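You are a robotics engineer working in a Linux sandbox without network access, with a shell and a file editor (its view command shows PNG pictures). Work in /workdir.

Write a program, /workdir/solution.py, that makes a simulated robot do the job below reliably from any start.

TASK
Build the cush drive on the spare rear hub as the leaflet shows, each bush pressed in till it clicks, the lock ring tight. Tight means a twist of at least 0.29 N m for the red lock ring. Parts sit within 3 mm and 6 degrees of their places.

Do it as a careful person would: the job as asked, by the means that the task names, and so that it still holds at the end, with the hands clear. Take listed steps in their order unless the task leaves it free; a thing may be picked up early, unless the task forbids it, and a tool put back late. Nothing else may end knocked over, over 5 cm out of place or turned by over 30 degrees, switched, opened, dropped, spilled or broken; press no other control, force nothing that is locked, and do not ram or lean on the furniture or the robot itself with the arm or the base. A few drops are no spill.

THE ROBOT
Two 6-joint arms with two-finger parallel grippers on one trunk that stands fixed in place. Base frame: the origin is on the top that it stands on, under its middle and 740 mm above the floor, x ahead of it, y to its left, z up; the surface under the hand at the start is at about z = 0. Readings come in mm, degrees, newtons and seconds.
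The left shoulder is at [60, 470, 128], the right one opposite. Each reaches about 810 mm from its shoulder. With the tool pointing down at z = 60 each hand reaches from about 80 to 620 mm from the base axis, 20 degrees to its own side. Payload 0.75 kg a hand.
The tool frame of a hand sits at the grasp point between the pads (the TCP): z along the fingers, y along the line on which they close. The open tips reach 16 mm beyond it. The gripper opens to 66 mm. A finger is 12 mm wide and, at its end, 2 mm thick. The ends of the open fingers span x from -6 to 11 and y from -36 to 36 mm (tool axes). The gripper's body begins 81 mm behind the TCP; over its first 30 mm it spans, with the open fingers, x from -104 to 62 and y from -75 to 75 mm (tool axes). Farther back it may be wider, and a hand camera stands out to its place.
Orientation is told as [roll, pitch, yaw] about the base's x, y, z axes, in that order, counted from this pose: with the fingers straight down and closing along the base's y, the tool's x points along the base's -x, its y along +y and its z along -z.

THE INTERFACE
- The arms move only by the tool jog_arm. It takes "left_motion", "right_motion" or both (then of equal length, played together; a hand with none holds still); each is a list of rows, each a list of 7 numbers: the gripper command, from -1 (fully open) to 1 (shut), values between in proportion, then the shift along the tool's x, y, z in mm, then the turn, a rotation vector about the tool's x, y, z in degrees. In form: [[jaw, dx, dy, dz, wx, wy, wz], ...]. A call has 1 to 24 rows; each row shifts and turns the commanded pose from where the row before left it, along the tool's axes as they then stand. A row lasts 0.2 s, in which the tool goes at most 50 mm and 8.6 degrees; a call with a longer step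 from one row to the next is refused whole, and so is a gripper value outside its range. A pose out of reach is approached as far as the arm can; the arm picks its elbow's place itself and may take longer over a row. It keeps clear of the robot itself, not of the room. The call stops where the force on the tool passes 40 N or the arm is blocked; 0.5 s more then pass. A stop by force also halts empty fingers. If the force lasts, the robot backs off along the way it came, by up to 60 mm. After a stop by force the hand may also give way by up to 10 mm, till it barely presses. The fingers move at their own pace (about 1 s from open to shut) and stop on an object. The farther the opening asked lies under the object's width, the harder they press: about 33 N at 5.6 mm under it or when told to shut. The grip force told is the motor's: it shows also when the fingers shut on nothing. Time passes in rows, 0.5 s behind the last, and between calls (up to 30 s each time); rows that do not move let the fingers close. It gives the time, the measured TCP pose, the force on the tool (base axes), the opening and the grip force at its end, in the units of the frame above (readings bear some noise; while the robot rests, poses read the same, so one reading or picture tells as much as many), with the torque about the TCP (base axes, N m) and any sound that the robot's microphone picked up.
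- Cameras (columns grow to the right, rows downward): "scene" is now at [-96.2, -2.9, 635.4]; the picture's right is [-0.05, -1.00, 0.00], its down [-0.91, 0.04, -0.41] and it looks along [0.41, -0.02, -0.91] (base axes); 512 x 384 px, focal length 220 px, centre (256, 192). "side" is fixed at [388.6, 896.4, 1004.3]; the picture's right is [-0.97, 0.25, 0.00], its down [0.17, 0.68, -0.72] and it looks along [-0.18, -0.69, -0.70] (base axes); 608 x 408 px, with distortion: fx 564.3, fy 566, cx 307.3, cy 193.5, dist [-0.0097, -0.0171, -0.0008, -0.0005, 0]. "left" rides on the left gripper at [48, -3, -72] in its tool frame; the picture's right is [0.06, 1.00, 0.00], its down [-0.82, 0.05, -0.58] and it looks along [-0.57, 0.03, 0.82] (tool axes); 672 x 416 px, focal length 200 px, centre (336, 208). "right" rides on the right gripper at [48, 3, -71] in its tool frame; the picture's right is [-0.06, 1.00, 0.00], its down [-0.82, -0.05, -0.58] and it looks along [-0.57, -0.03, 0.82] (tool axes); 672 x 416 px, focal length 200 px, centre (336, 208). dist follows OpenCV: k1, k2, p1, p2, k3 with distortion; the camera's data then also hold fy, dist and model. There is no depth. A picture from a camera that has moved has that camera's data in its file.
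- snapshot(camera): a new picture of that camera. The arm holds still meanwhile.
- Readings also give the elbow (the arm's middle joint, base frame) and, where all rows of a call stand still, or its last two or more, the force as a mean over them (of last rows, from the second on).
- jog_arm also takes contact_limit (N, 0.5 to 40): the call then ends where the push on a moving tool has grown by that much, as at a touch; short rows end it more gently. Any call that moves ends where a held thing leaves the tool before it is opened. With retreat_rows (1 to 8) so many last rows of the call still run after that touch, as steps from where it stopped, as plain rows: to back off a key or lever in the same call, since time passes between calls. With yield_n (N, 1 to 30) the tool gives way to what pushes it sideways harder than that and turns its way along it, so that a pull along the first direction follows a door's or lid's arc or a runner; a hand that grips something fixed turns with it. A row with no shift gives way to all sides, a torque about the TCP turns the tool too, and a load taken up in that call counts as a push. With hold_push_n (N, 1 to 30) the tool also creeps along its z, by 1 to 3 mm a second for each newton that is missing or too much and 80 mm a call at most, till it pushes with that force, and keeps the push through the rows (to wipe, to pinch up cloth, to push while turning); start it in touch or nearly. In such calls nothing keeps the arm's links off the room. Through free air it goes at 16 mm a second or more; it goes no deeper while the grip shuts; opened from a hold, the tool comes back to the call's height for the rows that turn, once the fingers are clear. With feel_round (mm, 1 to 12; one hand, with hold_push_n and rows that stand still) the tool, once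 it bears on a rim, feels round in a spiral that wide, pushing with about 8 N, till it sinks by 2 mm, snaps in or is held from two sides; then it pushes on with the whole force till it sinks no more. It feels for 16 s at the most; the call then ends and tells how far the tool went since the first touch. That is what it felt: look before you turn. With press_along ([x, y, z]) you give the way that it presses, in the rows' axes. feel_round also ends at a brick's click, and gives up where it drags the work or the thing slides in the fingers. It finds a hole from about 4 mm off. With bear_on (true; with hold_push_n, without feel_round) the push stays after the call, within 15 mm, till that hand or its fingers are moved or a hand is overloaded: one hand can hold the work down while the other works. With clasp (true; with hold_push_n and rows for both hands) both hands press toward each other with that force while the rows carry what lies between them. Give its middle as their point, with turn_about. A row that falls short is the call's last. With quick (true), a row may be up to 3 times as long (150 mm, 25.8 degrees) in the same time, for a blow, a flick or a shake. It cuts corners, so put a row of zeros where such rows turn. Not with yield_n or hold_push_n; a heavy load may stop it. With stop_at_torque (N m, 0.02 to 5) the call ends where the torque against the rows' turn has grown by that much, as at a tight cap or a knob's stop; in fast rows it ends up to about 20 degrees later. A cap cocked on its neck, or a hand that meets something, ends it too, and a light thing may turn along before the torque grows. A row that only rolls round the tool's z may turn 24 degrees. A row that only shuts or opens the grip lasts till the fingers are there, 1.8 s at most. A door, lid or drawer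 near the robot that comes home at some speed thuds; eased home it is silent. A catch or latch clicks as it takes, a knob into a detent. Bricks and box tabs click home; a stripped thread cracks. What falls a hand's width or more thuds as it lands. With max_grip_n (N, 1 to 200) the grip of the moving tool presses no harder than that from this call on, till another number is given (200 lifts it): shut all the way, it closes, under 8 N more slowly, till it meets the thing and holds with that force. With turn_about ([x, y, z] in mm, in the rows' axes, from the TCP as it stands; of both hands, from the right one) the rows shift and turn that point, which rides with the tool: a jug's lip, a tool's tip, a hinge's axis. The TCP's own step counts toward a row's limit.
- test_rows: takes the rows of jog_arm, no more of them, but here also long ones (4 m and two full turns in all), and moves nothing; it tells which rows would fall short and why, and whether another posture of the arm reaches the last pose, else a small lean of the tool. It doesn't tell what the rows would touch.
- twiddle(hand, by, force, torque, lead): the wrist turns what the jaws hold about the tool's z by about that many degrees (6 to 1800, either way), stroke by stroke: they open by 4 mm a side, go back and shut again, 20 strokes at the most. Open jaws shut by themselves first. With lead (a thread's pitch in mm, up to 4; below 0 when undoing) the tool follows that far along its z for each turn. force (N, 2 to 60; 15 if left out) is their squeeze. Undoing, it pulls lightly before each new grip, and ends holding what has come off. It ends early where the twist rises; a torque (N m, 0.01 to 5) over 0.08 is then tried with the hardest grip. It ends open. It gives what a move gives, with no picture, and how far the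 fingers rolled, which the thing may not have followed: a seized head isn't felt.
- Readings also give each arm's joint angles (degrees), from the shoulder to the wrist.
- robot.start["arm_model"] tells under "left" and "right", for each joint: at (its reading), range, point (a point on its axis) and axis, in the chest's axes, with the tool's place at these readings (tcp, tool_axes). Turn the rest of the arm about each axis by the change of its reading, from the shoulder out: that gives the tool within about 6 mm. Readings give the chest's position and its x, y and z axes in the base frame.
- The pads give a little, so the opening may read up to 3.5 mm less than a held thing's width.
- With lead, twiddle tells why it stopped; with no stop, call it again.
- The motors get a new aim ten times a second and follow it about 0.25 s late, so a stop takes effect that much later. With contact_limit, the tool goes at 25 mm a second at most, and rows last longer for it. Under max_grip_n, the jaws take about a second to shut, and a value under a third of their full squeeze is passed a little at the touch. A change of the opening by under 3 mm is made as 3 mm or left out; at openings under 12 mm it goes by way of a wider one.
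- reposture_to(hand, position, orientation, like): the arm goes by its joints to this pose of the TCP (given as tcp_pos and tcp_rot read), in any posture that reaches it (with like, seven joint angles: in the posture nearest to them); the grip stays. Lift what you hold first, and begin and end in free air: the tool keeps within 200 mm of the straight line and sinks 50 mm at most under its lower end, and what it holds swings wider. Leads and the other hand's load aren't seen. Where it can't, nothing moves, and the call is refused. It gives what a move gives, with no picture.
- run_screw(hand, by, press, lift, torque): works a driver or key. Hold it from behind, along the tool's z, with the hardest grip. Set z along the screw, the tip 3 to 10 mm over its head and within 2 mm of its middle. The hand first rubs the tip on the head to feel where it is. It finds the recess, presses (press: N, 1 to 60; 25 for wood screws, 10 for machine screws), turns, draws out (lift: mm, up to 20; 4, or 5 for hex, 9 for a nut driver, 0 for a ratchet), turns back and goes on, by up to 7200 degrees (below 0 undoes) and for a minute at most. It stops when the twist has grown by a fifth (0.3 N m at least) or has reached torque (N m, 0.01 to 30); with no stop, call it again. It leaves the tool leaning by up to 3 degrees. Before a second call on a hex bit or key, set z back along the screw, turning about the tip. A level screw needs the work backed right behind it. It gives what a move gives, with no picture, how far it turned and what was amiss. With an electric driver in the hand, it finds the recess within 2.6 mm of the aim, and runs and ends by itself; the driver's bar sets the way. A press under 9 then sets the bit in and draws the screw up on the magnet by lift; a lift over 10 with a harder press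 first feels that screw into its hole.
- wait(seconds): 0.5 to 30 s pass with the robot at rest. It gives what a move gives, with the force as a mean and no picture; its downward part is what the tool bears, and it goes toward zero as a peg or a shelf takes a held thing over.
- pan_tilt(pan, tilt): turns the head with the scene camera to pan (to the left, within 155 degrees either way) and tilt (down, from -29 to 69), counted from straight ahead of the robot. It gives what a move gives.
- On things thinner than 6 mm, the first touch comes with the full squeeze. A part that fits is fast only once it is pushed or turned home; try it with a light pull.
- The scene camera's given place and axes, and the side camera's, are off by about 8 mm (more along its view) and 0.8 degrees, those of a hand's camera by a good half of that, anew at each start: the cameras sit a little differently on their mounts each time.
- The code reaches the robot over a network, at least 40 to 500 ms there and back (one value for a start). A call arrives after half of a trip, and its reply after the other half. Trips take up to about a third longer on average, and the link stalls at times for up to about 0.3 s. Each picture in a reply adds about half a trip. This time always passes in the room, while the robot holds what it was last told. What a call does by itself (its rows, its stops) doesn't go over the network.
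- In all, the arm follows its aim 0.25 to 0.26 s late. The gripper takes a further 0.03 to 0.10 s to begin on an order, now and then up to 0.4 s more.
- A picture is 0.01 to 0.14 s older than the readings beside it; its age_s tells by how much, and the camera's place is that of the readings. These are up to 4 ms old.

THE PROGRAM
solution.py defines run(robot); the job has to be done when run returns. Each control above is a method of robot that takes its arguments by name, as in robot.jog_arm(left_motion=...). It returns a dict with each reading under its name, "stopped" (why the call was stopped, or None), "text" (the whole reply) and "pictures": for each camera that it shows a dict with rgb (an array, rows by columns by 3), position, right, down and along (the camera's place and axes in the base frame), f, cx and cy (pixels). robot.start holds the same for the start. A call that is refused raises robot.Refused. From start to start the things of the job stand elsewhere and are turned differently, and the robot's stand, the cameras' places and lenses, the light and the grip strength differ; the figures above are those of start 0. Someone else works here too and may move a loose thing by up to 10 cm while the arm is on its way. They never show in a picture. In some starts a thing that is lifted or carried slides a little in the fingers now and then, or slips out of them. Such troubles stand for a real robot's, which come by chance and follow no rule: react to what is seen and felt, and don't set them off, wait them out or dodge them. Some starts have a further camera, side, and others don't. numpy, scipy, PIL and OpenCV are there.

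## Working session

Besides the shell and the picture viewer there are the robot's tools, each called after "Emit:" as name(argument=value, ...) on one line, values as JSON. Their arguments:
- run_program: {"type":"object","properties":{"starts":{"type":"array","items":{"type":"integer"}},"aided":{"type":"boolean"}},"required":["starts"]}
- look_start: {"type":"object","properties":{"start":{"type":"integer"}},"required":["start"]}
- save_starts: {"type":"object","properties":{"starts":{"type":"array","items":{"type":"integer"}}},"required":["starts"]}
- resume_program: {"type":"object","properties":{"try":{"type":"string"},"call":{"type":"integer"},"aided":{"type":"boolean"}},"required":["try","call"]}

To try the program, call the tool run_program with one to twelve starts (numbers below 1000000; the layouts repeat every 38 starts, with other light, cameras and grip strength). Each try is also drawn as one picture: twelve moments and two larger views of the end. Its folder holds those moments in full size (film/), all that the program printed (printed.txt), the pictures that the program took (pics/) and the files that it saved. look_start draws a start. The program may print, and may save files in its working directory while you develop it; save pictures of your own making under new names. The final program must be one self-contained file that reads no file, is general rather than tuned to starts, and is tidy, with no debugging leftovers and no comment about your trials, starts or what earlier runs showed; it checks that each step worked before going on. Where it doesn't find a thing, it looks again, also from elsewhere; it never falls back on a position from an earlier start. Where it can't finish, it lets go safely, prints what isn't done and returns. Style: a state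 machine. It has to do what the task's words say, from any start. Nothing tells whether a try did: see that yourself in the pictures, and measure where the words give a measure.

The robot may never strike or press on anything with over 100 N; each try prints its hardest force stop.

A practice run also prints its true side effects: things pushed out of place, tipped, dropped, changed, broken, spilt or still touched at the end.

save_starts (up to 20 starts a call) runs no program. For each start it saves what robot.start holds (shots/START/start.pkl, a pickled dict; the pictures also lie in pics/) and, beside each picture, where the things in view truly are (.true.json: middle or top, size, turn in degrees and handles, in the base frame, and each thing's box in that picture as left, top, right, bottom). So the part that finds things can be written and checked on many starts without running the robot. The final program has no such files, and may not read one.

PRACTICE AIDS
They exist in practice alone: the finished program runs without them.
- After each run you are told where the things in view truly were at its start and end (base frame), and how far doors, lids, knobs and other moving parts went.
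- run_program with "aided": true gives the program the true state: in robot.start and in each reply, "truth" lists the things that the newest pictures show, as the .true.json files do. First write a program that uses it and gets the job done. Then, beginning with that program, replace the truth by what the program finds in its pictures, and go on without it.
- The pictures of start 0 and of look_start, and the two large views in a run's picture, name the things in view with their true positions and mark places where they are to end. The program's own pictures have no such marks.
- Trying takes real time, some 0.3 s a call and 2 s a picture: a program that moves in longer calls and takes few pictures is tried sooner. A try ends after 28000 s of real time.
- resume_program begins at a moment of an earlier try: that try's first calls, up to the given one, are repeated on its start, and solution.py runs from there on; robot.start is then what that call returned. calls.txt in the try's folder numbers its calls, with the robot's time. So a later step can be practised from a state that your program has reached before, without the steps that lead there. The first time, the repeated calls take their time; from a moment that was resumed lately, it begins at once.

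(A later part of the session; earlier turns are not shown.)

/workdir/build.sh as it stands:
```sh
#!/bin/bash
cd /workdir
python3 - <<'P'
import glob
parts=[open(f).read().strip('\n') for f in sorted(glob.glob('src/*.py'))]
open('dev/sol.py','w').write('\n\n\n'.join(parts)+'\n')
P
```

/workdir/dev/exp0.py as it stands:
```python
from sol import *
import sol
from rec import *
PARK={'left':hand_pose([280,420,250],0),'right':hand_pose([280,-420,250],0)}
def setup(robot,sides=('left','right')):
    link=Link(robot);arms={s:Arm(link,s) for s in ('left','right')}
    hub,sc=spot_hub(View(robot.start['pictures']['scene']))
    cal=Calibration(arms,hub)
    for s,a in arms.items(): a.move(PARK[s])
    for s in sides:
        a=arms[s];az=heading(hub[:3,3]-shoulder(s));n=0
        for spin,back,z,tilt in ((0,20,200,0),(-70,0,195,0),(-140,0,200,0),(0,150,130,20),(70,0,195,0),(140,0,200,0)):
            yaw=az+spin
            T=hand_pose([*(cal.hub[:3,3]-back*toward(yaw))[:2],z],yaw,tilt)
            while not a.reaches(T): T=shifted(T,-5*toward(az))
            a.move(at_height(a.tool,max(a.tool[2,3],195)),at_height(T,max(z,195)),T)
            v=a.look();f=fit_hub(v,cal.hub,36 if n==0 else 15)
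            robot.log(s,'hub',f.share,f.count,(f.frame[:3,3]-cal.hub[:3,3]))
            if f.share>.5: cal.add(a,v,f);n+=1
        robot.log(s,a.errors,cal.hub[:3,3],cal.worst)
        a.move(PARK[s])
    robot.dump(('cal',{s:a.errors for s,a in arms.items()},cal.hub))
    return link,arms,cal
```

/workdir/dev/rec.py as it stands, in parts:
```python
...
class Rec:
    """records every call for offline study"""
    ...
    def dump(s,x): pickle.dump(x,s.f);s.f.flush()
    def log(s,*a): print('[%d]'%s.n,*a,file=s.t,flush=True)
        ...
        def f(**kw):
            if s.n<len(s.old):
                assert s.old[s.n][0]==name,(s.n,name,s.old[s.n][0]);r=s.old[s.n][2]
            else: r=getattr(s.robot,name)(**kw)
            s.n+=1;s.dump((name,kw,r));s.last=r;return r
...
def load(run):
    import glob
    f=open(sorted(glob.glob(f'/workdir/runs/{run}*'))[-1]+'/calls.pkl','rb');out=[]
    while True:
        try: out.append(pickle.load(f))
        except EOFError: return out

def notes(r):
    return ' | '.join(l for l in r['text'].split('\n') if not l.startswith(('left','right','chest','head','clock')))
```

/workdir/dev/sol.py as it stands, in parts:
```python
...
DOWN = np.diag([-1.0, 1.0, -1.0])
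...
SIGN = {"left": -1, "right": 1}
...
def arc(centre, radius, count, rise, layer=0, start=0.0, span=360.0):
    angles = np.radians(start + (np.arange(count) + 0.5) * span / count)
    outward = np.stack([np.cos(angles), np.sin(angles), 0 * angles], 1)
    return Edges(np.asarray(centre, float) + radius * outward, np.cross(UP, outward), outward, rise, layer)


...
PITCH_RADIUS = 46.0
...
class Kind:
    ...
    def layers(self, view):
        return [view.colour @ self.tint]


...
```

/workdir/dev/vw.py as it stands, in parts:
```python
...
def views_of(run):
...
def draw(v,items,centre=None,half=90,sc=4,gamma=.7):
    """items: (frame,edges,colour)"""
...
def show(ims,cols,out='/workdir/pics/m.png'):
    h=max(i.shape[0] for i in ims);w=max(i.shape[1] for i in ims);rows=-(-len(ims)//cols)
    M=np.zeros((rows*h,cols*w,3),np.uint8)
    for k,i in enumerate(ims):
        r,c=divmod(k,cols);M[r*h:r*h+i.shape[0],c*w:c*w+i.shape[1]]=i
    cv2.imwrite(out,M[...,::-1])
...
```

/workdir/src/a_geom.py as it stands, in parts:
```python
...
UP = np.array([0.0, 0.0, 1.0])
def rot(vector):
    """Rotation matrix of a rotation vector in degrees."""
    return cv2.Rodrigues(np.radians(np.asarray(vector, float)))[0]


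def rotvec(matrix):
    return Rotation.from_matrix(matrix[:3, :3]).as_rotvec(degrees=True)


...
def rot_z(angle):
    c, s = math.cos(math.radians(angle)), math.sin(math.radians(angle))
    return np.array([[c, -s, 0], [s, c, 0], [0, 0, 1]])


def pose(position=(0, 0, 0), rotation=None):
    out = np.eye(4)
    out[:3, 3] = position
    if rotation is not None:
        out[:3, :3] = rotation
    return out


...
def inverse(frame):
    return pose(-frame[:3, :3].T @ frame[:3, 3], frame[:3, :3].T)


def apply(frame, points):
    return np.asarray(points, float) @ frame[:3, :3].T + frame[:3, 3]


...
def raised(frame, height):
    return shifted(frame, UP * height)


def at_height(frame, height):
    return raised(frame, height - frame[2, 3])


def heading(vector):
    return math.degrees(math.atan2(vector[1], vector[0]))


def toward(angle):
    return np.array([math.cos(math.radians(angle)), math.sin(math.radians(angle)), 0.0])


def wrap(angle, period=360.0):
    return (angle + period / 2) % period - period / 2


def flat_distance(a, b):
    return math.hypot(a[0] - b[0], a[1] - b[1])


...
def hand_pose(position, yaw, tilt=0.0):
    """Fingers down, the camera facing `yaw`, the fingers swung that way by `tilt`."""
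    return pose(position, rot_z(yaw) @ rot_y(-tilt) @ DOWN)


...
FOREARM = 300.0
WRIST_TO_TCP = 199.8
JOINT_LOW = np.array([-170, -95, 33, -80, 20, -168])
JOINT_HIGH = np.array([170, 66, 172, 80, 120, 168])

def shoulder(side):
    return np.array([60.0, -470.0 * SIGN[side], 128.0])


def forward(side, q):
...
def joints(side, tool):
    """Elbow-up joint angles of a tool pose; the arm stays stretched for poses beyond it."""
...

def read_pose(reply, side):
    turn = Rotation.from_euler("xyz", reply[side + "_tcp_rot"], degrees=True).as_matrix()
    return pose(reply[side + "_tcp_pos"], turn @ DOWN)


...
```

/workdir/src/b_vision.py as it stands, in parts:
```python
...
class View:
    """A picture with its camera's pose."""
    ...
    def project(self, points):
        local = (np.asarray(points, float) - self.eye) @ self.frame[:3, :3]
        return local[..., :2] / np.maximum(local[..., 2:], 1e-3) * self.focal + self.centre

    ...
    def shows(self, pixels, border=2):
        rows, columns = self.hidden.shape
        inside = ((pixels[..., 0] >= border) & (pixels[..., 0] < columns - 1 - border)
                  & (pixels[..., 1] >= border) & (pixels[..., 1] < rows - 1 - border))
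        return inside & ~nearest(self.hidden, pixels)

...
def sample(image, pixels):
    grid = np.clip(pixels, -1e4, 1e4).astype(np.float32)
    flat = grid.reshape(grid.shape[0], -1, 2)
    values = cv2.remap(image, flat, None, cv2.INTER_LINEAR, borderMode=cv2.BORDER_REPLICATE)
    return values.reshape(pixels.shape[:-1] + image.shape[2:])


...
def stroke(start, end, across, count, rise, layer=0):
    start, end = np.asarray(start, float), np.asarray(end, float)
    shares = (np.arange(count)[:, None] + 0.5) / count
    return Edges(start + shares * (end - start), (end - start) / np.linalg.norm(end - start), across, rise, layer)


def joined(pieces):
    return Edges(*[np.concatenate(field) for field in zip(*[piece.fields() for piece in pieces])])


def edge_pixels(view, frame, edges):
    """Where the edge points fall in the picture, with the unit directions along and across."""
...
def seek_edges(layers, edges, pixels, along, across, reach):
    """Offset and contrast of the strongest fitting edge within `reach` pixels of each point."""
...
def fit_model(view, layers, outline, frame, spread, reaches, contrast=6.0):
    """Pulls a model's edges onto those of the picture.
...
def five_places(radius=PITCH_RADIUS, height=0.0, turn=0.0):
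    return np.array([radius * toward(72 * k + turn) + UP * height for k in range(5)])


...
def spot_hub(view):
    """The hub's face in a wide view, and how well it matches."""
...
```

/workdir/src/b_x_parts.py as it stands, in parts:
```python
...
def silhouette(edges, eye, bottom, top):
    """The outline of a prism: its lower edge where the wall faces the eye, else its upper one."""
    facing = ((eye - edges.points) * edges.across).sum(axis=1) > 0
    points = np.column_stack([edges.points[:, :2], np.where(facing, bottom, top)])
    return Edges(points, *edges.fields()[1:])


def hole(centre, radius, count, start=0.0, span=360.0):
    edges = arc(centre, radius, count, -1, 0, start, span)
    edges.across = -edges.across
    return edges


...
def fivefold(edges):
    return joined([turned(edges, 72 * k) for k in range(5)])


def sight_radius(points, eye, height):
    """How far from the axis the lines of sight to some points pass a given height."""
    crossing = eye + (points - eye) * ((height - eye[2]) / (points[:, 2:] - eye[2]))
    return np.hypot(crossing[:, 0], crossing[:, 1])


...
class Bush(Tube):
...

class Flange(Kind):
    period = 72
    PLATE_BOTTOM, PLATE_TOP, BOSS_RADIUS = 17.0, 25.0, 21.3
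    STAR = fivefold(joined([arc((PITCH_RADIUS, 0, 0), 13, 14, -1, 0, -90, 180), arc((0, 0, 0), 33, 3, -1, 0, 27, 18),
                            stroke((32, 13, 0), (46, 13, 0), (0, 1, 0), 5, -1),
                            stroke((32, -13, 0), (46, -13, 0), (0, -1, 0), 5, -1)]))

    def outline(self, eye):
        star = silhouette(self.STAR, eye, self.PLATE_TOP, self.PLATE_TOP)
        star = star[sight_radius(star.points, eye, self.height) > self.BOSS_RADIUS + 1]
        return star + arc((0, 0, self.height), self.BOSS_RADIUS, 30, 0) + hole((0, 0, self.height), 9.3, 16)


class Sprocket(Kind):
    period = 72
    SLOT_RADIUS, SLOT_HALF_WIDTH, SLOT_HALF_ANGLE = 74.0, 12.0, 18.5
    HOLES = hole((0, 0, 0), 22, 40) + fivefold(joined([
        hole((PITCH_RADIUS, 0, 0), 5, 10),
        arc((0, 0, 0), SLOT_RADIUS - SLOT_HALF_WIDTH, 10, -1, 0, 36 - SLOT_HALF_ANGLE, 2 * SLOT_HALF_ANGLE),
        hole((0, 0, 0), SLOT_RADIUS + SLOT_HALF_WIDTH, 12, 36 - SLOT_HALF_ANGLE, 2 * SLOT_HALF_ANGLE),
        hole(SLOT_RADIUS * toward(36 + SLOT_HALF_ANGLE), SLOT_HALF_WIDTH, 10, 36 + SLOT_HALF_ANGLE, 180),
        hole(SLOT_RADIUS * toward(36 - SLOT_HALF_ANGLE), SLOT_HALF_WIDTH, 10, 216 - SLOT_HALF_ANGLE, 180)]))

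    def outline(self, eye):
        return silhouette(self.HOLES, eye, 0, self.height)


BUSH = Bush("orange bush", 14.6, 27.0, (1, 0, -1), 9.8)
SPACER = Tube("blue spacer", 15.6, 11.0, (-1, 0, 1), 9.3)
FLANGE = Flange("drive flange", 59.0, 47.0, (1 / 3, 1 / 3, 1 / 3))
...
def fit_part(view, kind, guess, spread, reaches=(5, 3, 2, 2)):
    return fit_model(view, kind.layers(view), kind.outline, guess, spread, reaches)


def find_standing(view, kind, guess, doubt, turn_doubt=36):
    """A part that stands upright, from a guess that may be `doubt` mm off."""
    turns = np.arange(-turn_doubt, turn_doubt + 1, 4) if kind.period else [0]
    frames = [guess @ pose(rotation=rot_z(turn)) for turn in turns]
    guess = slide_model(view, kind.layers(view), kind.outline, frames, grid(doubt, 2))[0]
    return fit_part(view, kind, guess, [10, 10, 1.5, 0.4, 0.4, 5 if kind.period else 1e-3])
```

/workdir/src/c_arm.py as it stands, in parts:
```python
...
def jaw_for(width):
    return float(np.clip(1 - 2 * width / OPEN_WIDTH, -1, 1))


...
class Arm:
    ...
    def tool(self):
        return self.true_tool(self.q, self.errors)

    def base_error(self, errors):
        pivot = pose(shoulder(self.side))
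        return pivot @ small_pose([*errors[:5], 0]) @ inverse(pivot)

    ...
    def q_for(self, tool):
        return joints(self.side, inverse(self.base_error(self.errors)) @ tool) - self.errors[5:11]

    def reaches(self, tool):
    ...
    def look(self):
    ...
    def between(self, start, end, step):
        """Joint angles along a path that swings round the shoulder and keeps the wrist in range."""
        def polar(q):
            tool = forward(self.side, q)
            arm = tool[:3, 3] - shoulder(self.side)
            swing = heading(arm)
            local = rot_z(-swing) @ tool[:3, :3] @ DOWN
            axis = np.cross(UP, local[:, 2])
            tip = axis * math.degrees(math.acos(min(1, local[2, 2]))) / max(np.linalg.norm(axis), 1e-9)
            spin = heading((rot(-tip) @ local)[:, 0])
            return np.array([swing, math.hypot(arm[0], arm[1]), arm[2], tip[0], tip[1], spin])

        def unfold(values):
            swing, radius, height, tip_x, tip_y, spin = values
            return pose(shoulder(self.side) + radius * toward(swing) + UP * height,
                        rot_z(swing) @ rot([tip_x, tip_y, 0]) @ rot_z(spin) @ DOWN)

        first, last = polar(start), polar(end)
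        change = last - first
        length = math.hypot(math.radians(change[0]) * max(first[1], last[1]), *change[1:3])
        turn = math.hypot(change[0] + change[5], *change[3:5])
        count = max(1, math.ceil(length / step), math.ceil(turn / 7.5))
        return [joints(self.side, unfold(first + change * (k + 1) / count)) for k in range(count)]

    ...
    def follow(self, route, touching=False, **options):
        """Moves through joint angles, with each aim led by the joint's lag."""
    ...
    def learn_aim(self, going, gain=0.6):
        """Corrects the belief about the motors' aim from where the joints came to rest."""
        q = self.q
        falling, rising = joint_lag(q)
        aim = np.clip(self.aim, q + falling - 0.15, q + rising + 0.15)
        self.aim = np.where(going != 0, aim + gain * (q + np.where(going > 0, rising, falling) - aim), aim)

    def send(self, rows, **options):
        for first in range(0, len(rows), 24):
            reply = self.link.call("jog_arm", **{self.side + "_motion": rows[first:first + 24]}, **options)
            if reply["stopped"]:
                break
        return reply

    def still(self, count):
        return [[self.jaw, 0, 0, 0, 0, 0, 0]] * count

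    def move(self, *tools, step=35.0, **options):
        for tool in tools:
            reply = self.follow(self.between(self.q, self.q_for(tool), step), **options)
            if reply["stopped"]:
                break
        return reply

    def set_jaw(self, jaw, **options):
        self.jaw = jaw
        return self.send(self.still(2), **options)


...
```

View /workdir/pics/m.png

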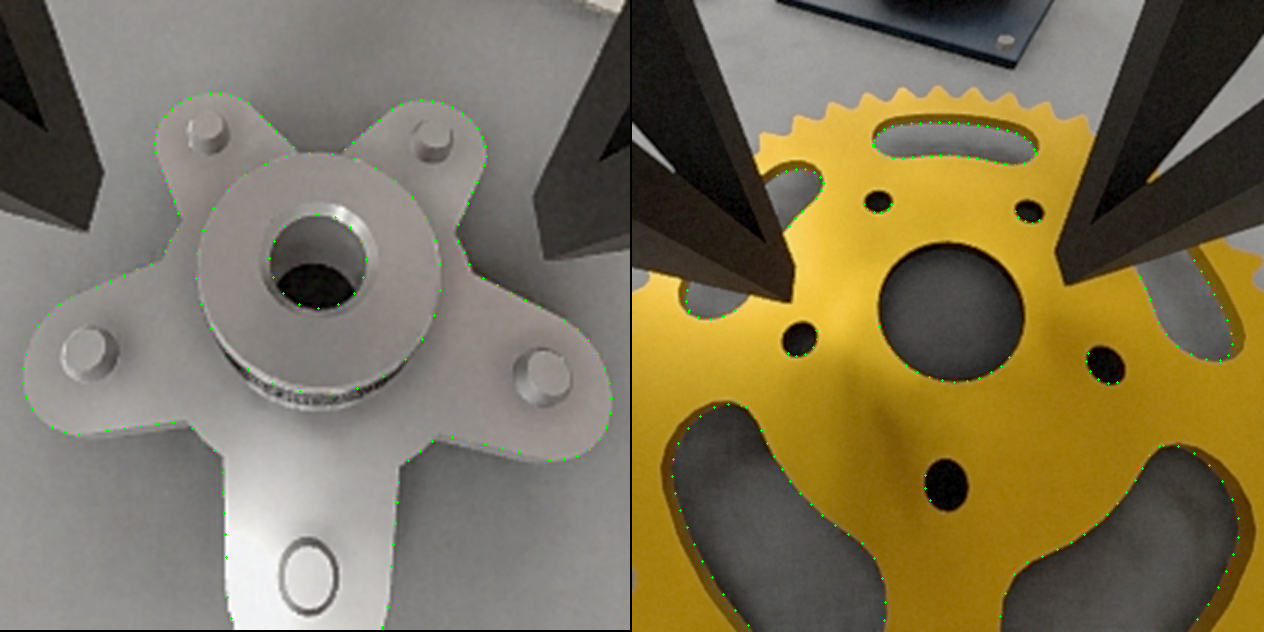

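```bash
cd /workdir && export OMP_NUM_THREADS=1 && python3 - <<'E'
s=open('src/b_x_parts.py').read()
a=s.index("class Flange");b=s.index('BUSH = Bush(')
s=s[:a]+'''class Flange(Kind):
    period = 72
    PLATE_TOP, BOSS_EDGE, BOSS_RADIUS = 24.5, 45.5, 22.1
    STAR = fivefold(joined([arc((PITCH_RADIUS, 0, 0), 13.6, 14, -1, 0, -80, 160), arc((0, 0, 0), 34, 3, -1, 0, 29, 14),
                            stroke((31, 16, 0), (46, 13.6, 0), (0.15, 1, 0), 5, -1),
                            stroke((31, -16, 0), (46, -13.6, 0), (0.15, -1, 0), 5, -1)]))

    def outline(self, eye):
        star = silhouette(self.STAR, eye, self.PLATE_TOP, self.PLATE_TOP)
        star = star[sight_radius(star.points, eye, self.BOSS_EDGE) > self.BOSS_RADIUS + 1]
        return star + arc((0, 0, self.BOSS_EDGE), self.BOSS_RADIUS, 30, 0) + hole((0, 0, self.BOSS_EDGE), 8.8, 16)


class Sprocket(Kind):
    period = 72
    SLOT_RADIUS, SLOT_HALF_WIDTH, SLOT_HALF_ANGLE = 73.9, 12.3, 16.8
    HOLES = hole((0, 0, 0), 22.5, 40) + fivefold(hole((PITCH_RADIUS, 0, 0), 5.1, 12))
    SLOTS = fivefold(joined([
        arc((0, 0, 0), SLOT_RADIUS - SLOT_HALF_WIDTH, 10, -1, 0, 36 - SLOT_HALF_ANGLE, 2 * SLOT_HALF_ANGLE),
        hole((0, 0, 0), SLOT_RADIUS + SLOT_HALF_WIDTH, 12, 36 - SLOT_HALF_ANGLE, 2 * SLOT_HALF_ANGLE),
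        hole(SLOT_RADIUS * toward(36 + SLOT_HALF_ANGLE), SLOT_HALF_WIDTH, 10, 36 + SLOT_HALF_ANGLE, 180),
        hole(SLOT_RADIUS * toward(36 - SLOT_HALF_ANGLE), SLOT_HALF_WIDTH, 10, 216 - SLOT_HALF_ANGLE, 180)]))

    def outline(self, eye):
        holes = silhouette(self.HOLES, eye, 0, self.height - 0.4)
        return holes[holes.points[:, 2] > 0] + silhouette(self.SLOTS, eye, 0.4, self.height - 0.4)


'''+s[b:]
open('src/b_x_parts.py','w').write(s)
s=open('src/c_arm.py').read()
s=s.replace("        return [joints(self.side, unfold(first + change * (k + 1) / count)) for k in range(count)]",
"        tools = [unfold(first + change * (k + 1) / count) for k in range(count)]\n        return [joints(self.side, within_reach(self.side, tool)) for tool in tools]")
s=s.replace("""        return joints(self.side, inverse(self.base_error(self.errors)) @ tool) - self.errors[5:11]
""","""        return joints(self.side, inverse(self.base_error(self.errors)) @ tool) - self.errors[5:11]
""")
s=s.replace("reply = self.follow(self.between(self.q, self.q_for(tool), step), **options)","reply = self.follow(self.between(self.q, self.q_for(within_reach(self.side, tool)), step), **options)")
open('src/c_arm.py','w').write(s)
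s=open('src/a_geom.py').read()
s=s.replace('''def read_pose(''','''def within_reach(side, tool):
    """The pose, leaning outward about its TCP as far as the arm needs to get there."""
    axis = np.cross(toward(heading(tool[:3, 3] - shoulder(side))), UP)
    for angle in np.arange(0, 50, 0.5):
        turn = rot(axis * angle) @ tool[:3, :3]
        if np.linalg.norm(tool[:3, 3] - turn[:, 2] * WRIST_TO_TCP - shoulder(side)) < WRIST_REACH:
            break
    return pose(tool[:3, 3], turn)


def read_pose(''')
s=s.replace("WRIST_TO_TCP = 199.8\n","WRIST_TO_TCP = 199.8\nWRIST_REACH = 595.0\n").replace("[-170, -95, 33,","[-170, -95, 35,")
open('src/a_geom.py','w').write(s)
E
./build.sh
cat > dev/exp1.py <<'E'
from exp0 import *
def truth(robot,name):
    return [np.array(t['centre']) for t in robot.start['truth'] if name in t['name']]
class X:
    def __init__(s,robot):
        s.robot=robot;s.link,s.arms,s.cal=setup(robot);s.L,s.R=s.arms['left'],s.arms['right'];s.hub=s.cal.hub;s.log=robot.log
    def err(s,a,T,tag=''):
        E=a.tool;s.log(tag,E[:3,3]-T[:3,3],rotvec(E[:3,:3]@T[:3,:3].T),a.force,'w%.1f'%a.width,s.link.reply['stopped'] or '',notes(s.link.reply))
    def true(s,name):
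        s.log('TRUE',[(t['centre'],t['yaw'],t['tilt']) for t in s.robot.last['truth'] if name in t['name'] and t['centre'][2]>40])
    def over(s,a,T,safe=200):
        a.move(at_height(a.tool,max(safe,a.tool[2,3])),at_height(T,safe))
    def settle(s,a,T,tol=.6,tries=3):
        for _ in range(tries):
            E=a.tool
            if flat_distance(E[:3,3],T[:3,3])<tol and np.linalg.norm(rotvec(inverse(E)@T))<.8: break
            a.move(at_height(T,E[2,3]-0.8))
    def locate(s,a,kind,p,z,yaw,back=-20,tilt=0):
        T=hand_pose([*(p-back*toward(yaw))[:2],z+kind.height+42],yaw,tilt)
        s.over(a,T);a.move(T);v=a.look();f=find_standing(v,kind,pose([p[0],p[1],z]),20)
        s.log('found',kind.name,f.frame[:3,3],heading(f.frame[:,0]),f.share);return f.frame
    def grasp(s,a,kind,P,G,opening,force,drop=14):
        a.jaw=jaw_for(opening)
        a.move(raised(G,drop+12),raised(G,drop));s.settle(a,raised(G,drop));a.move(G);s.err(a,G,'at')
        rel=inverse(a.tool)@P
        a.set_jaw(1,max_grip_n=force);s.log('grip',a.width,s.link.reply[a.side+'_gripper_force'])
        a.move(raised(G,25));s.err(a,raised(G,25),'lift')
        return rel
    def inhand(s,a,kind,rel,spread,reaches=(6,4,3,2)):
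        v=a.look();f=fit_part(v,kind,v.tool@rel,spread,reaches);new=inverse(v.tool)@f.frame
        s.log('inhand',new[:3,3],'moved',new[:3,3]-rel[:3,3],rotvec(new[:3,:3]@rel[:3,:3].T),'share %.2f'%f.share,f.count);return new
    def push(s,a,T,n,step=4,limit=30):
        for k in range(n):
            d=a.tool[:3,:3].T@[0,0,-step]
            r=a.send([[a.jaw,*d,0,0,0]]+a.still(2));a.aim=joints(a.side,forward(a.side,a.aim)@pose(d));s.err(a,T,'push%d'%k)
            if r['stopped'] or a.force[2]>limit: break
    def back(s,a,dz):
        d=a.tool[:3,:3].T@[0,0,dz];a.send([[a.jaw,*d,0,0,0]]);a.aim=joints(a.side,forward(a.side,a.aim)@pose(d))
    def end(s): s.robot.dump(('cal',{k:a.errors for k,a in s.arms.items()},s.hub))
def bush(x,a,p,k,force,depth=8,yaw=None):
    az=heading(p-shoulder(a.side)) if yaw is None else yaw
    P=x.locate(a,BUSH,p,0,az);P=pose(P[:3,3],rot_z(az))
    G=hand_pose([*(P[:3,3]+4*toward(az))[:2],27-depth+16],az)
    rel=x.grasp(a,BUSH,P,G,48,force);rel[1,3]=0
    rel=x.inhand(a,BUSH,rel,[2,.5,1.5,.5,2,1e-3])
    K=apply(x.hub,five_places())[k];yaw=heading(x.hub[:3,3]-K);az=heading(K-shoulder(a.side));yaw=az+np.clip(wrap(yaw-az),-160,160)
    T=pose(K,rot_z(yaw))@inverse(rel)
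    x.over(a,T);a.move(raised(T,22));rel=x.inhand(a,BUSH,rel,[2,.5,1.5,.5,2,1e-3])
    T=pose(K,rot_z(yaw))@inverse(rel)
    a.move(raised(T,12),raised(T,5));x.settle(a,T);x.err(a,T,'hover')
    return T,K,yaw
E
cat > solution.py <<'E'
import sys; sys.path.insert(0,'/workdir/dev')
from exp1 import *
def run(robot):
    robot=Rec(robot,('009',52))
    x=X(robot);L=x.L
    B=truth(robot,'bush')
    for p,k,force in ((B[1],2,10),(B[4],1,16)):
        T,K,yaw=bush(x,L,p,k,force)
        x.push(L,T,12,4,26)
        L.look();x.true('bush')
        x.back(L,12);x.err(L,T,'back')
        L.set_jaw(jaw_for(42));x.err(L,T,'open')
        U=hand_pose([*(K+4*toward(yaw))[:2],77+27+16+6],yaw)
        L.move(raised(U,8));L.look();x.true('bush')
        L.set_jaw(jaw_for(19));L.move(U);x.settle(L,U)
        S=at_height(U,77+10+16)
        L.send(L.still(24),hold_push_n=28);x.err(L,S,'press')
        L.look();x.true('bush')
        x.back(L,30);x.err(L,S,'back');L.learn_aim(np.zeros(6));L.move(U);x.err(L,U,'U');L.set_jaw(-1)
    x.end()
E
```

```text
(no output)
```

Emit:
resume_program(try="009_start24", call=52, aided=true)

```text
start 24: the program ran to its end; ended at 216 s after 89 calls; force stops 0; side effects: none; picture: runs/011_start24/film.png
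truly, at the start (base frame, mm): blue inner spacer middle [323.0, 353.0, 6.0], turned 27.0 degrees; five-pin drive flange middle [379.0, 153.0, 24.0], turned 116.0 degrees; quick-change sprocket middle [354.0, -251.0, 23.0], turned -90.0 degrees; black axle collar middle [440.0, -24.0, 10.0], turned 146.0 degrees; orange cush bush middle [158.0, 11.0, 14.0], turned 116.0 degrees; orange cush bush middle [230.0, 144.0, 14.0], turned 137.0 degrees; orange cush bush middle [66.0, 111.0, 14.0], turned 143.0 degrees; orange cush bush middle [94.0, 51.0, 14.0], turned -37.0 degrees; orange cush bush middle [110.0, 164.0, 14.0], turned 68.0 degrees; red lock ring middle [94.0, -73.0, 7.0], turned -46.0 degrees; awning hub grease tin middle [477.0, -506.0, 34.0], turned -94.0 degrees; steel drip pan middle [422.0, -497.0, 10.0], turned -94.0 degrees; awning contact spray can middle [597.0, -509.0, 107.0], turned -94.0 degrees; black sprocket rest middle [354.0, -251.0, 10.0], turned -100.0 degrees; cush drive leaflet middle [613.0, 71.0, 133.0], turned -93.0 degrees; steel drip pan middle [489.0, 461.0, 10.0], turned -94.0 degrees
truly, at the end (base frame, mm): blue inner spacer middle [323.0, 353.0, 6.0], turned 27.0 degrees; five-pin drive flange middle [379.0, 153.0, 24.0], turned 116.0 degrees; quick-change sprocket middle [354.0, -251.0, 23.0], turned -90.0 degrees; black axle collar middle [440.0, -24.0, 10.0], turned 146.0 degrees; orange cush bush middle [158.0, 11.0, 14.0], turned 116.0 degrees; orange cush bush middle [226.0, 25.0, 76.0], turned 163.0 degrees; orange cush bush middle [66.0, 111.0, 14.0], turned 143.0 degrees; orange cush bush middle [94.0, 51.0, 14.0], turned -37.0 degrees; orange cush bush middle [278.0, 38.0, 76.0], turned 45.0 degrees; red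 lock ring middle [94.0, -73.0, 7.0], turned -46.0 degrees; steel drip pan middle [422.0, -497.0, 10.0], turned -94.0 degrees; black sprocket rest middle [354.0, -251.0, 10.0], turned -100.0 degrees; awning hub grease tin middle [477.0, -506.0, 34.0], turned -94.0 degrees; cush drive leaflet middle [613.0, 71.0, 133.0], turned -93.0 degrees; awning contact spray can middle [597.0, -509.0, 107.0], turned -94.0 degrees
```

```bash
cd /workdir && tail -n +15 $(ls -d runs/* | tail -1)/log.txt
```

```text
[57] found orange bush [233.62 143.4    0.45] 8.200317995256786e-06 1.0
[63] at [ 0.43 -0.21  0.11] [-0.05  0.03  0.16] [-0.2 -0.8  3.2] w47.9  
[64] grip 26.1 9.1
[65] lift [-0.08  0.67 -1.37] [ 0.06 -0.11  0.07] [-0.1  0.  -5.8] w25.7  
[66] inhand [ 2.46  0.05 34.51] moved [-1.95  0.05 -0.15] [ 0.13  0.72 -0.  ] share 0.89 55
[70] inhand [ 2.92  0.01 34.15] moved [ 0.46 -0.04 -0.36] [ 0.14  0.72 -0.  ] share 0.77 48
[72] hover [-0.39 -0.14  6.35] [-0.18 -0.16 -0.2 ] [  4.  -10.4  -0.3] w25.7  
[73] push0 [-0.56 -0.35  3.68] [-0.4  -0.13 -0.17] [ 3.1 -9.7 -0.7] w25.7  
[74] push1 [-0.63 -0.44  1.19] [-0.53 -0.16 -0.14] [ 3.3 -9.9  1.1] w25.7  
[75] push2 [-0.48 -1.22 -0.7 ] [-0.87 -0.3  -0.21] [ 2.4 -8.1  0.4] w25.7  
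[76] push3 [-0.48 -0.52 -1.9 ] [-1.01 -0.33 -0.19] [ 2.3 -8.3  4.3] w25.7  
[77] push4 [-0.26 -0.12 -2.28] [-1.29 -0.38 -0.18] [ 2.6 -5.2  8.2] w26.1  
[78] push5 [-0.54 -0.21 -2.78] [-1.62 -0.51 -0.16] [-0.1 -4.1  9.2] w26.1  
[79] push6 [-0.61  0.1  -5.77] [-1.76 -0.55 -0.12] [-0.1 -1.6  4. ] w26.1  
[80] push7 [-0.59  0.2  -7.66] [-1.9  -0.58 -0.1 ] [-0.1 -0.9  5.3] w26.1  
[81] push8 [ -0.55   0.22 -10.16] [-2.09 -0.69 -0.07] [-1.3  1.   5.3] w26.1  
[82] push9 [ -0.13   0.63 -12.25] [-2.23 -0.72 -0.05] [-1.9  3.8  8.8] w27.1  
[83] push10 [ -0.09   0.72 -14.62] [-2.38 -0.61  0.17] [-2.7  5.8 10.4] w27.4  
[84] push11 [  0.48   0.13 -17.29] [-2.8  -0.7   0.19] [-2.5  2.3 11.3] w27.4  
[85] TRUE [([226.0, 25.0, 77.0], 163.0, 1)]
[86] back [  0.22   0.6  -14.6 ] [-2.41 -0.48  0.26] [-2.4  8.  -2.8] w27.4  
[87] open [  0.87   1.21 -12.94] [-2.11 -0.56  0.25] [-1.9  8.1 -1.5] w42.2  
[89] TRUE [([225.0, 25.0, 77.0], 163.0, 0)]
[93] press [0.98 0.12 1.47] [-1.4  -0.55  0.25] [-4.   5.2 30.5] w19.1  heard: snap
[94] TRUE [([226.0, 25.0, 76.0], 163.0, 0)]
[95] back [0.63 1.66 4.82] [0.22 0.05 0.32] [-2.8  9.3 -1.8] w18.5  
[96] U [ 1.36  1.38 -5.84] [0.79 0.03 0.17] [-0.9  1.5 -4.2] w18.5  
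[101] found orange bush [113.69 162.65   0.76] -3.150263205056944e-05 1.0
[104] at [-0.51 -0.24  0.88] [-0.09  0.07  0.1 ] [ 0.1 -0.4  3.9] w48.2  
[105] grip 26.1 13.5
[106] lift [ 0.97 -0.64 -1.9 ] [0.34 0.03 0.07] [-0.3 -0.6 -4.7] w26.1  
[107] inhand [ 2.81  0.07 36.55] moved [-1.39  0.07  1.44] [-0.01  0.25 -0.  ] share 0.57 36
[111] inhand [ 3.23  0.1  36.54] moved [ 0.42  0.03 -0.02] [-0.01  0.99 -0.  ] share 0.57 36
[116] hover [-0.45  0.41  4.2 ] [-0.    0.05  0.08] [-3.1  7.2 -1.3] w26.1  
[117] push0 [ 0.   -1.17  1.31] [-0.12 -0.02  0.11] [-2.8  5.5 -0.1] w26.1  
[118] push1 [ 0.13 -1.67 -0.87] [-0.22  0.    0.03] [ 1.  -0.3  2.7] w26.1  
[119] push2 [-0.17 -1.08 -3.48] [-0.09  0.07  0.05] [-0.2  1.2  6.5] w25.7  
[120] push3 [ 0.15 -1.18 -7.46] [-0.06  0.16  0.08] [-0.3  2.4  4.7] w25.1  
[121] push4 [  0.08  -0.88 -12.96] [-0.06  0.15  0.13] [0.2 0.5 3.3] w26.4  
[122] push5 [ -0.02  -0.69 -15.56] [0.07 0.21 0.15] [ 0.  -0.2  6.7] w27.1  
[123] push6 [ -0.29  -1.28 -16.84] [-0.15  0.17  0.17] [-1.4  1.8 10.5] w27.1  
[124] push7 [ -0.76  -1.68 -18.63] [-0.37  0.13  0.1 ] [-0.2 -0.2 18.4] w27.1  heard: snap
[125] push8 [ -0.83  -1.68 -18.71] [-0.71  0.02  0.13] [-0.8 -0.4 20.5] w27.1  
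[126] push9 [ -1.07  -2.07 -20.27] [-1.28 -0.13  0.08] [-1.2  1.7 24. ] w27.4  
[127] push10 [ -1.15  -2.06 -20.17] [-1.52 -0.27  0.1 ] [-2.8  2.9 27.6] w27.4  
[128] TRUE [([226.0, 25.0, 76.0], 163.0, 0), ([278.0, 38.0, 76.0], 45.0, 0)]
[129] back [ -1.06  -2.16 -20.07] [-1.4  -0.2   0.09] [-3.4  6.6  6.6] w27.1  
[130] open [  1.75  -2.01 -19.82] [-1.4  -0.52  0.19] [-2.3  4.6  6.1] w41.6  
[132] TRUE [([226.0, 25.0, 76.0], 163.0, 0), ([278.0, 38.0, 76.0], 45.0, 0)]
[137] press [1.7  0.68 1.63] [-1.42 -0.64  0.71] [-2.6  2.6 32.2] w20.8  
[138] TRUE [([226.0, 25.0, 76.0], 163.0, 0), ([278.0, 38.0, 76.0], 45.0, 0)]
[139] back [0.35 2.58 4.41] [0.35 0.41 0.69] [-4.5  8.7 -0.6] w19.5  
[140] U [ 1.81  1.42 -4.36] [0.68 0.22 0.32] [ 0.8 -1.  -4.2] w19.5  
```

```bash
cd /workdir && export OMP_NUM_THREADS=1 && cat > dev/t20.py <<'E'
from vw import *
ims=[]
for run,ns,x0 in (('009',(98,100),None),('011',(66,70,107,111,85,128),None)):
    V,hub,C=views_of(run)
    for n in ns:
        v=V[n];best=[]
        for sy in np.arange(.84,1.02,.02):
            for sx in np.arange(.98,1.12,.02):
                def ol(eye):
                    e=BUSH.outline(eye/[sx,sy,1]);e.points=e.points*[sx,sy,1];return e
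                f=fit_model(v,BUSH.layers(v),ol,v.tool@pose([3,0,35],DOWN),[4,1,3,1,3,1e-3],(6,3,2))
                e=ol(apply(inverse(f.frame),v.eye));px,al,ac=edge_pixels(v,f.frame,e);o,s=seek_edges(BUSH.layers(v),e,px,al,ac,2)
                k=v.shows(px);best.append((np.mean(np.minimum(abs(o[k]),1)),sx,sy,f,e))
        b=min(best,key=lambda t:t[0]);r=inverse(v.tool)@b[3].frame
        print(run,n,v.w,np.round(b[:3],2),r[:3,3],rotvec(DOWN@r[:3,:3]),b[3].share,'world',b[3].frame[:3,3])
        ims.append(draw(v,[(b[3].frame,b[4],(0,255,0))],apply(b[3].frame,[0,0,14]),52,4))
print(apply(hub,five_places()))
for n in (94,138):
    v=V[n]
    for K in apply(hub,five_places())[[2] if n==94 else [1]]:
        f=fit_part(v,BUSH,pose(K-[0,0,14]),[3,3,3,1,1,1e-3]);print(f.frame[:3,3]-K,f.share)
show(ims,4)
E
cd dev; python3 t20.py
```

```text
009 98 22.4 [0.15 1.08 0.92] [-0.24 -0.01 39.45] [-0.18  1.01 -0.  ] 1.0 world [232.66 139.85  -6.5 ]
009 100 22.4 [0.15 1.02 0.88] [ 1.53  0.02 35.76] [-0.12  0.63 -0.  ] 0.9523809523809523 world [233.1  142.46  17.78]
011 66 25.7 [0.18 1.02 0.98] [ 2.25  0.06 35.07] [0.   0.92 0.  ] 0.9354838709677419 world [234.49 142.49  25.01]
011 70 25.7 [0.18 1.06 1.  ] [ 1.61  0.09 36.86] [0.07 1.66 0.  ] 1.0 world [232.23  21.52  95.58]
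011 107 26.1 [0.18 1.08 1.  ] [ 1.1  -0.07 40.74] [-0.23  1.1   0.  ] 0.9393939393939394 world [115.07 159.6   18.36]
011 111 26.1 [0.16 1.12 1.02] [ 0.51 -0.17 42.44] [-0.48  1.94 -0.  ] 0.9848484848484849 world [284.29  34.93  93.88]
011 85 27.4 [0.4  1.12 1.02] [ 5.86  0.08 33.71] [0.11 9.74 0.01] 0.6461538461538462 world [229.78  24.71  60.28]
011 128 27.4 [0.44 1.12 1.02] [ 7.55  0.03 34.66] [-0.39  9.13  0.01] 0.6615384615384615 world [284.12  39.66  58.85]
[[312.41  -7.57  77.  ]
 [283.39  38.06  77.  ]
 [231.03  24.56  77.  ]
 [227.69 -29.41  77.  ]
 [277.99 -49.27  77.  ]]
[ -0.75   0.37 -15.53] 0.6379310344827587
[ -0.35   0.48 -15.65] 0.6551724137931034
```

View /workdir/pics/m.png

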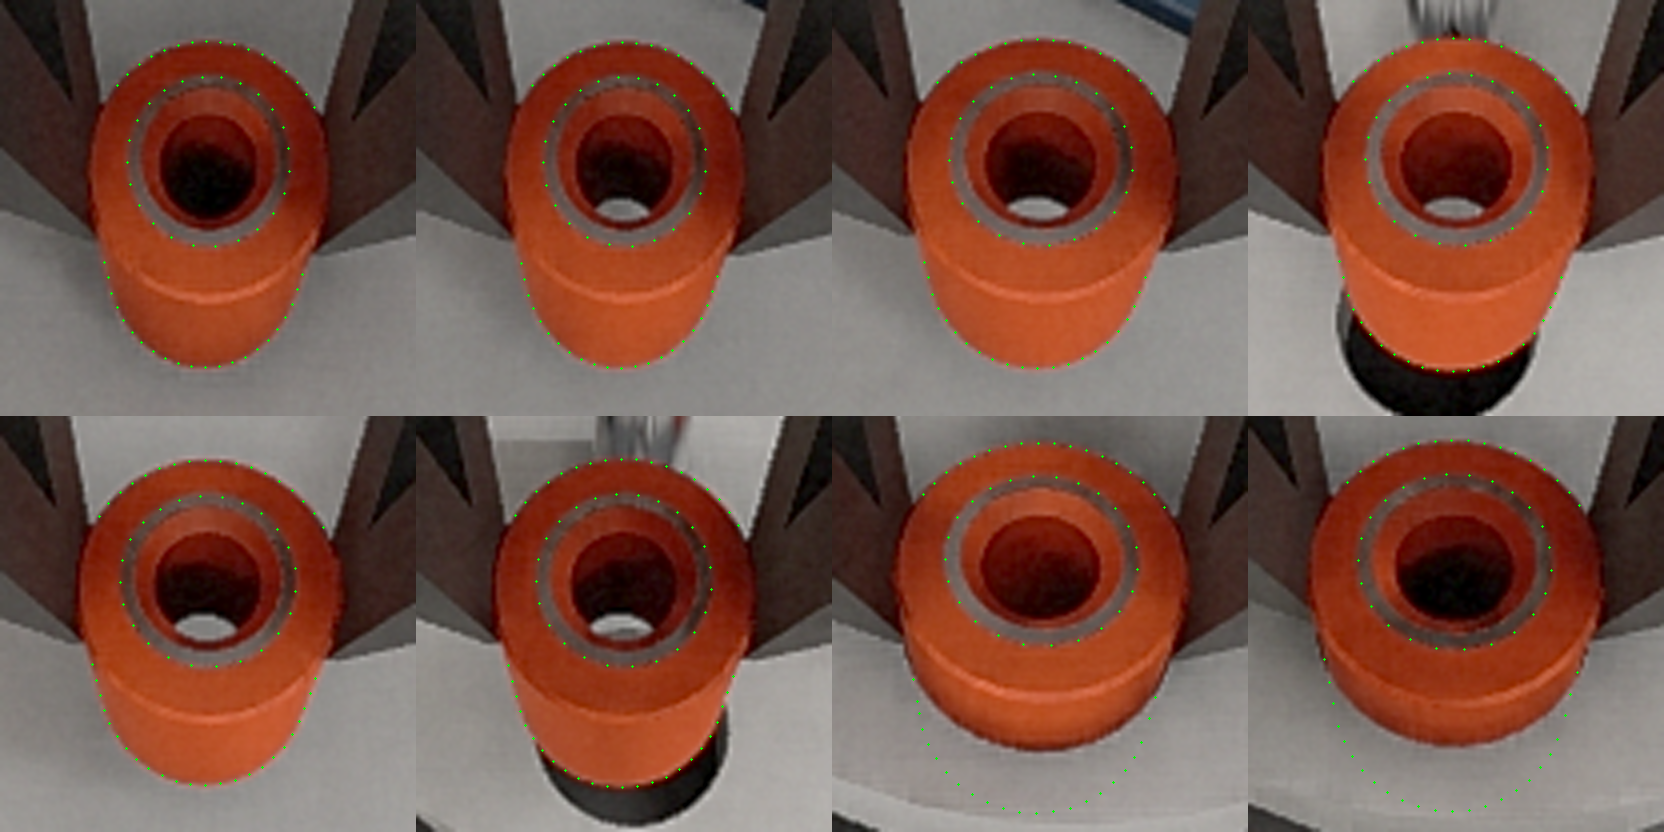

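```bash
cd /workdir && export OMP_NUM_THREADS=1 && cat > dev/t21.py <<'E'
from vw import *
V,hub,C=views_of('008')
R=[c for c in C[1:] if c[0]!='cal']
def plane(v,O,U,W,ur,wr,st,g=20):
    u,w=np.meshgrid(np.arange(*ur,st),np.arange(*wr,st));P=O+u[...,None]*U+w[...,None]*W
    im=sample(v.rgb,v.project(P));im=(255*(im/255.)**.55).astype(np.uint8)
    for k in range(int(ur[0]//g*g),int(ur[1]),g):
        if k>=ur[0]: c=int((k-ur[0])/st);im[::3,c]=(0,160,255) if k%100 else (255,0,0)
    for k in range(int(wr[0]//g*g),int(wr[1]),g):
        if k>=wr[0]: c=int((k-wr[0])/st);im[c,::3]=(0,160,255) if k%100 else (255,0,0)
    return im
ims=[]
L=V[6].arm
for n,ax in ((68,0),(71,1),(74,0)):
    L.link.reply=R[n-2][2];T=L.tool
    ims.append(plane(V[n],T[:3,3],T[:3,ax],T[:3,2],(-130,130),(-260,30),.5))
v=V[77];d=toward(heading(hub[:3,3]-v.eye)+90)
ims.append(plane(v,hub[:3,3]*[1,1,0],d,-UP,(-100,100),(-170,10),.38,10))
V2,h2,_=views_of('009')
for v in (V[33],V[51]):
    d=toward(heading(-v.eye)+90);print(v.eye,d)
    ims.append(plane(v,np.array([4.,0,0]),d,-UP,(-130,130),(-270,20),.5))
show(ims,3)
E
cd dev; python3 t21.py
```

```text
[221.07 213.87 222.94] [ 0.7  -0.72  0.  ]
[ 224.64 -223.04  228.6 ] [-0.7  -0.71  0.  ]
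```

View /workdir/pics/m.png

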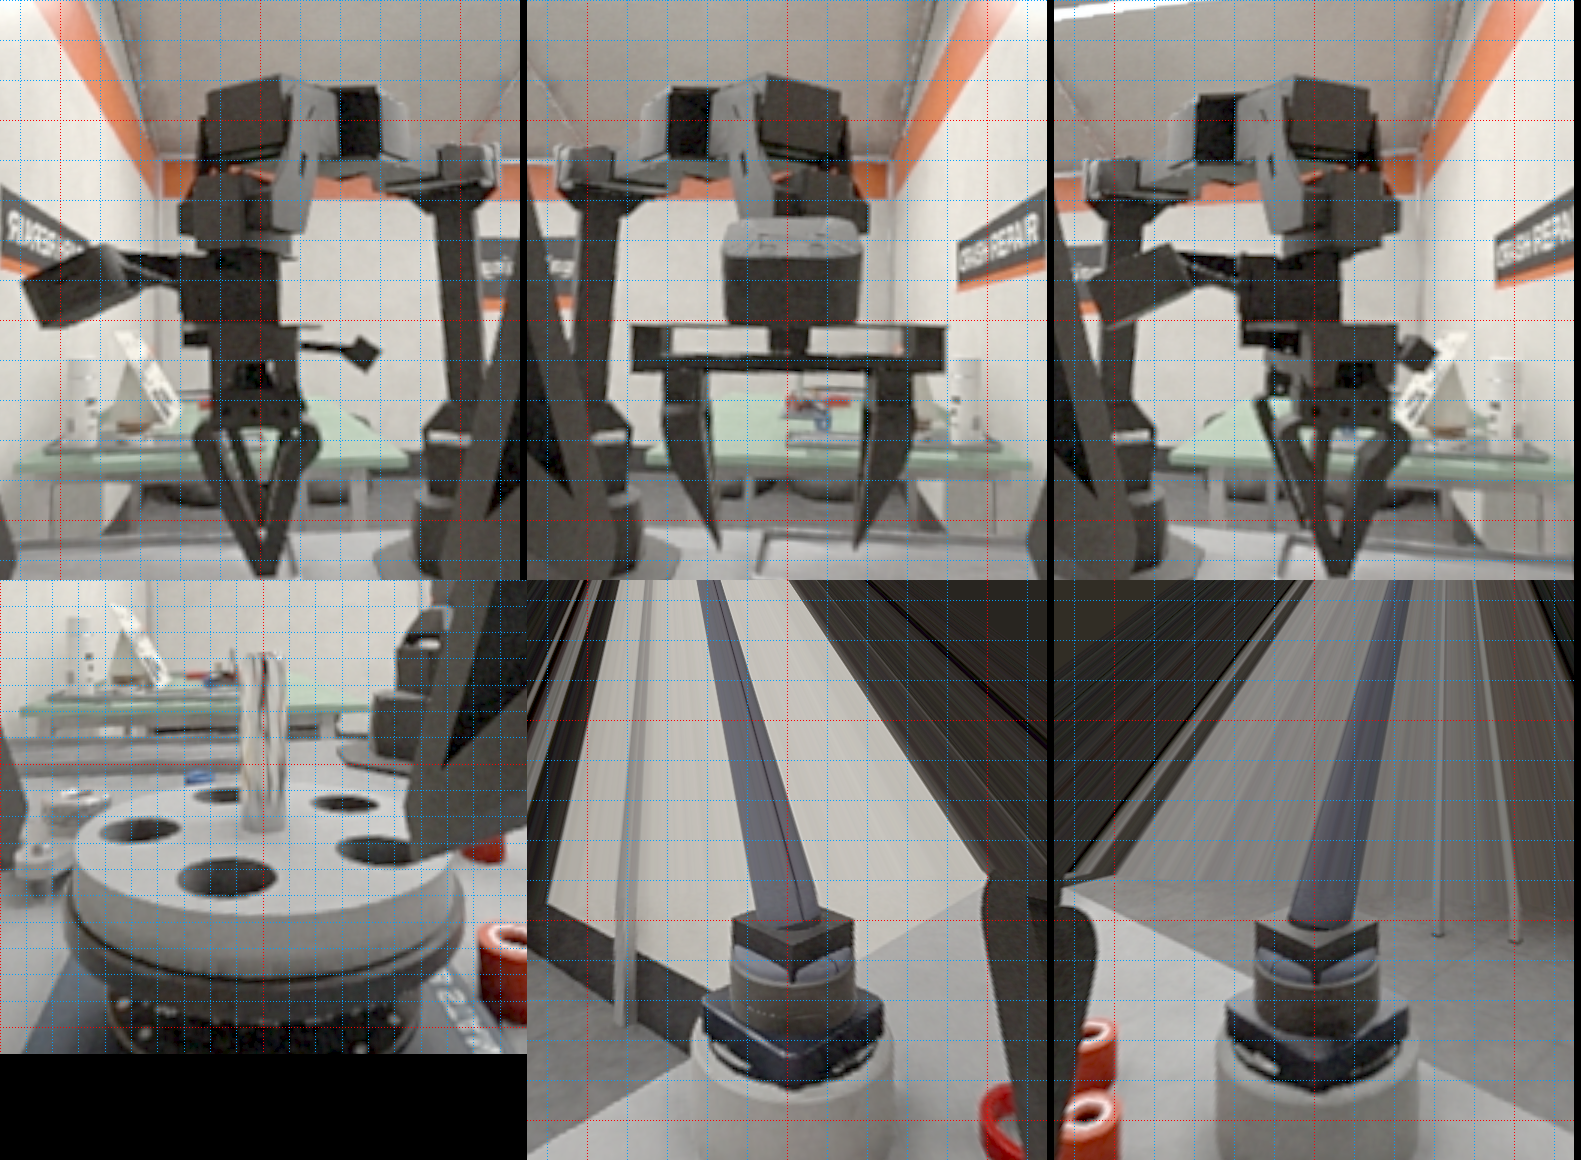

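```bash
cd /workdir && export OMP_NUM_THREADS=1 && cat > dev/st.py <<'E'
from vw import *
import json
def start(k):
    s=pickle.load(open(f'/workdir/shots/{k}/start.pkl','rb'));T={}
    for f in glob.glob(f'/workdir/shots/{k}/pics/*.true.json'):
        d=json.load(open(f));d=d if isinstance(d,list) else d.get('things',d)
        for t in d: T[(t['name'],tuple(t['centre']))]=t
    return s,list(T.values())
E
cat > dev/t22.py <<'E'
from st import *
for k in range(28):
    s,T=start(k);hub,_=spot_hub(View(s['pictures']['scene']))
    lf=[t for t in T if 'leaflet' in t['name']][0];n=toward(lf['yaw']+90);edge=np.array(lf['centre'])*[1,1,0]-n*lf['size'][1]/2
    parts=[t for t in T if any(w in t['name'] for w in('bush','spacer','flange','quick','ring','collar'))]
    gaps=sorted((((edge-np.array(t['centre']))@n-t['size'][0]/2).round(),t['name'].split()[-1],t['centre'][:2]) for t in parts if abs((edge-np.array(t['centre']))@np.cross(UP,n))<230)
    dh=sorted((round(flat_distance(t['centre'],hub[:3,3])),t['name'].split()[-1]) for t in parts)
    dp=sorted((round(flat_distance(t['centre'],(0,0))),t['name'].split()[-1]) for t in parts)
    ds=sorted((round(min(flat_distance(t['centre'],shoulder(x)) for x in SIGN)),t['name'].split()[-1]) for t in parts)
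    print(k,len(parts),hub[:2,3].round(),round(heading(hub[:,0])),'leaf',edge[:2].round(),lf['yaw']+90,'d',round((edge-hub[:3,3])@n),gaps[0][:2],'hub',dh[0],'post',dp[0],'sh',ds[0],ds[-1])
E
cd dev; python3 t22.py
```

```text
0 10 [282.  16.] 0 leaf [478.  64.] -1.0 d 195 (np.float64(44.0), 'ring') hub (135, 'bush') post (123, 'bush') sh (245, 'flange') (562, 'bush')
1 10 [272. -34.] -8 leaf [ 524. -104.] -7.0 d 259 (np.float64(42.0), 'flange') hub (147, 'collar') post (132, 'ring') sh (292, 'bush') (572, 'flange')
2 10 [288. -18.] 0 leaf [547.  17.] 1.0 d 259 (np.float64(43.0), 'bush') hub (157, 'collar') post (108, 'spacer') sh (257, 'bush') (600, 'bush')
3 10 [274. -22.] -4 leaf [543.  27.] -5.0 d 264 (np.float64(36.0), 'ring') hub (165, 'bush') post (147, 'bush') sh (249, 'spacer') (603, 'ring')
4 10 [270. -58.] 4 leaf [ 527. -102.] 1.0 d 256 (np.float64(83.0), 'sprocket') hub (142, 'bush') post (154, 'bush') sh (159, 'ring') (594, 'bush')
5 10 [258. -50.] 0 leaf [521.  77.] -1.0 d 260 (np.float64(63.0), 'bush') hub (150, 'bush') post (121, 'bush') sh (227, 'ring') (579, 'bush')
6 10 [286.  -4.] 0 leaf [512.  50.] 1.0 d 226 (np.float64(81.0), 'bush') hub (159, 'ring') post (105, 'bush') sh (172, 'flange') (437, 'bush')Traceback (most recent call last):
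  File "/workdir/dev/t22.py", line 4, in <module>
    lf=[t for t in T if 'leaflet' in t['name']][0];n=toward(lf['yaw']+90);edge=np.array(lf['centre'])*[1,1,0]-n*lf['size'][1]/2
       ~~~~~~~~~~~~~~~~~~~~~~~~~~~~~~~~~~~~~~~~^^^
IndexError: list index out of range
```

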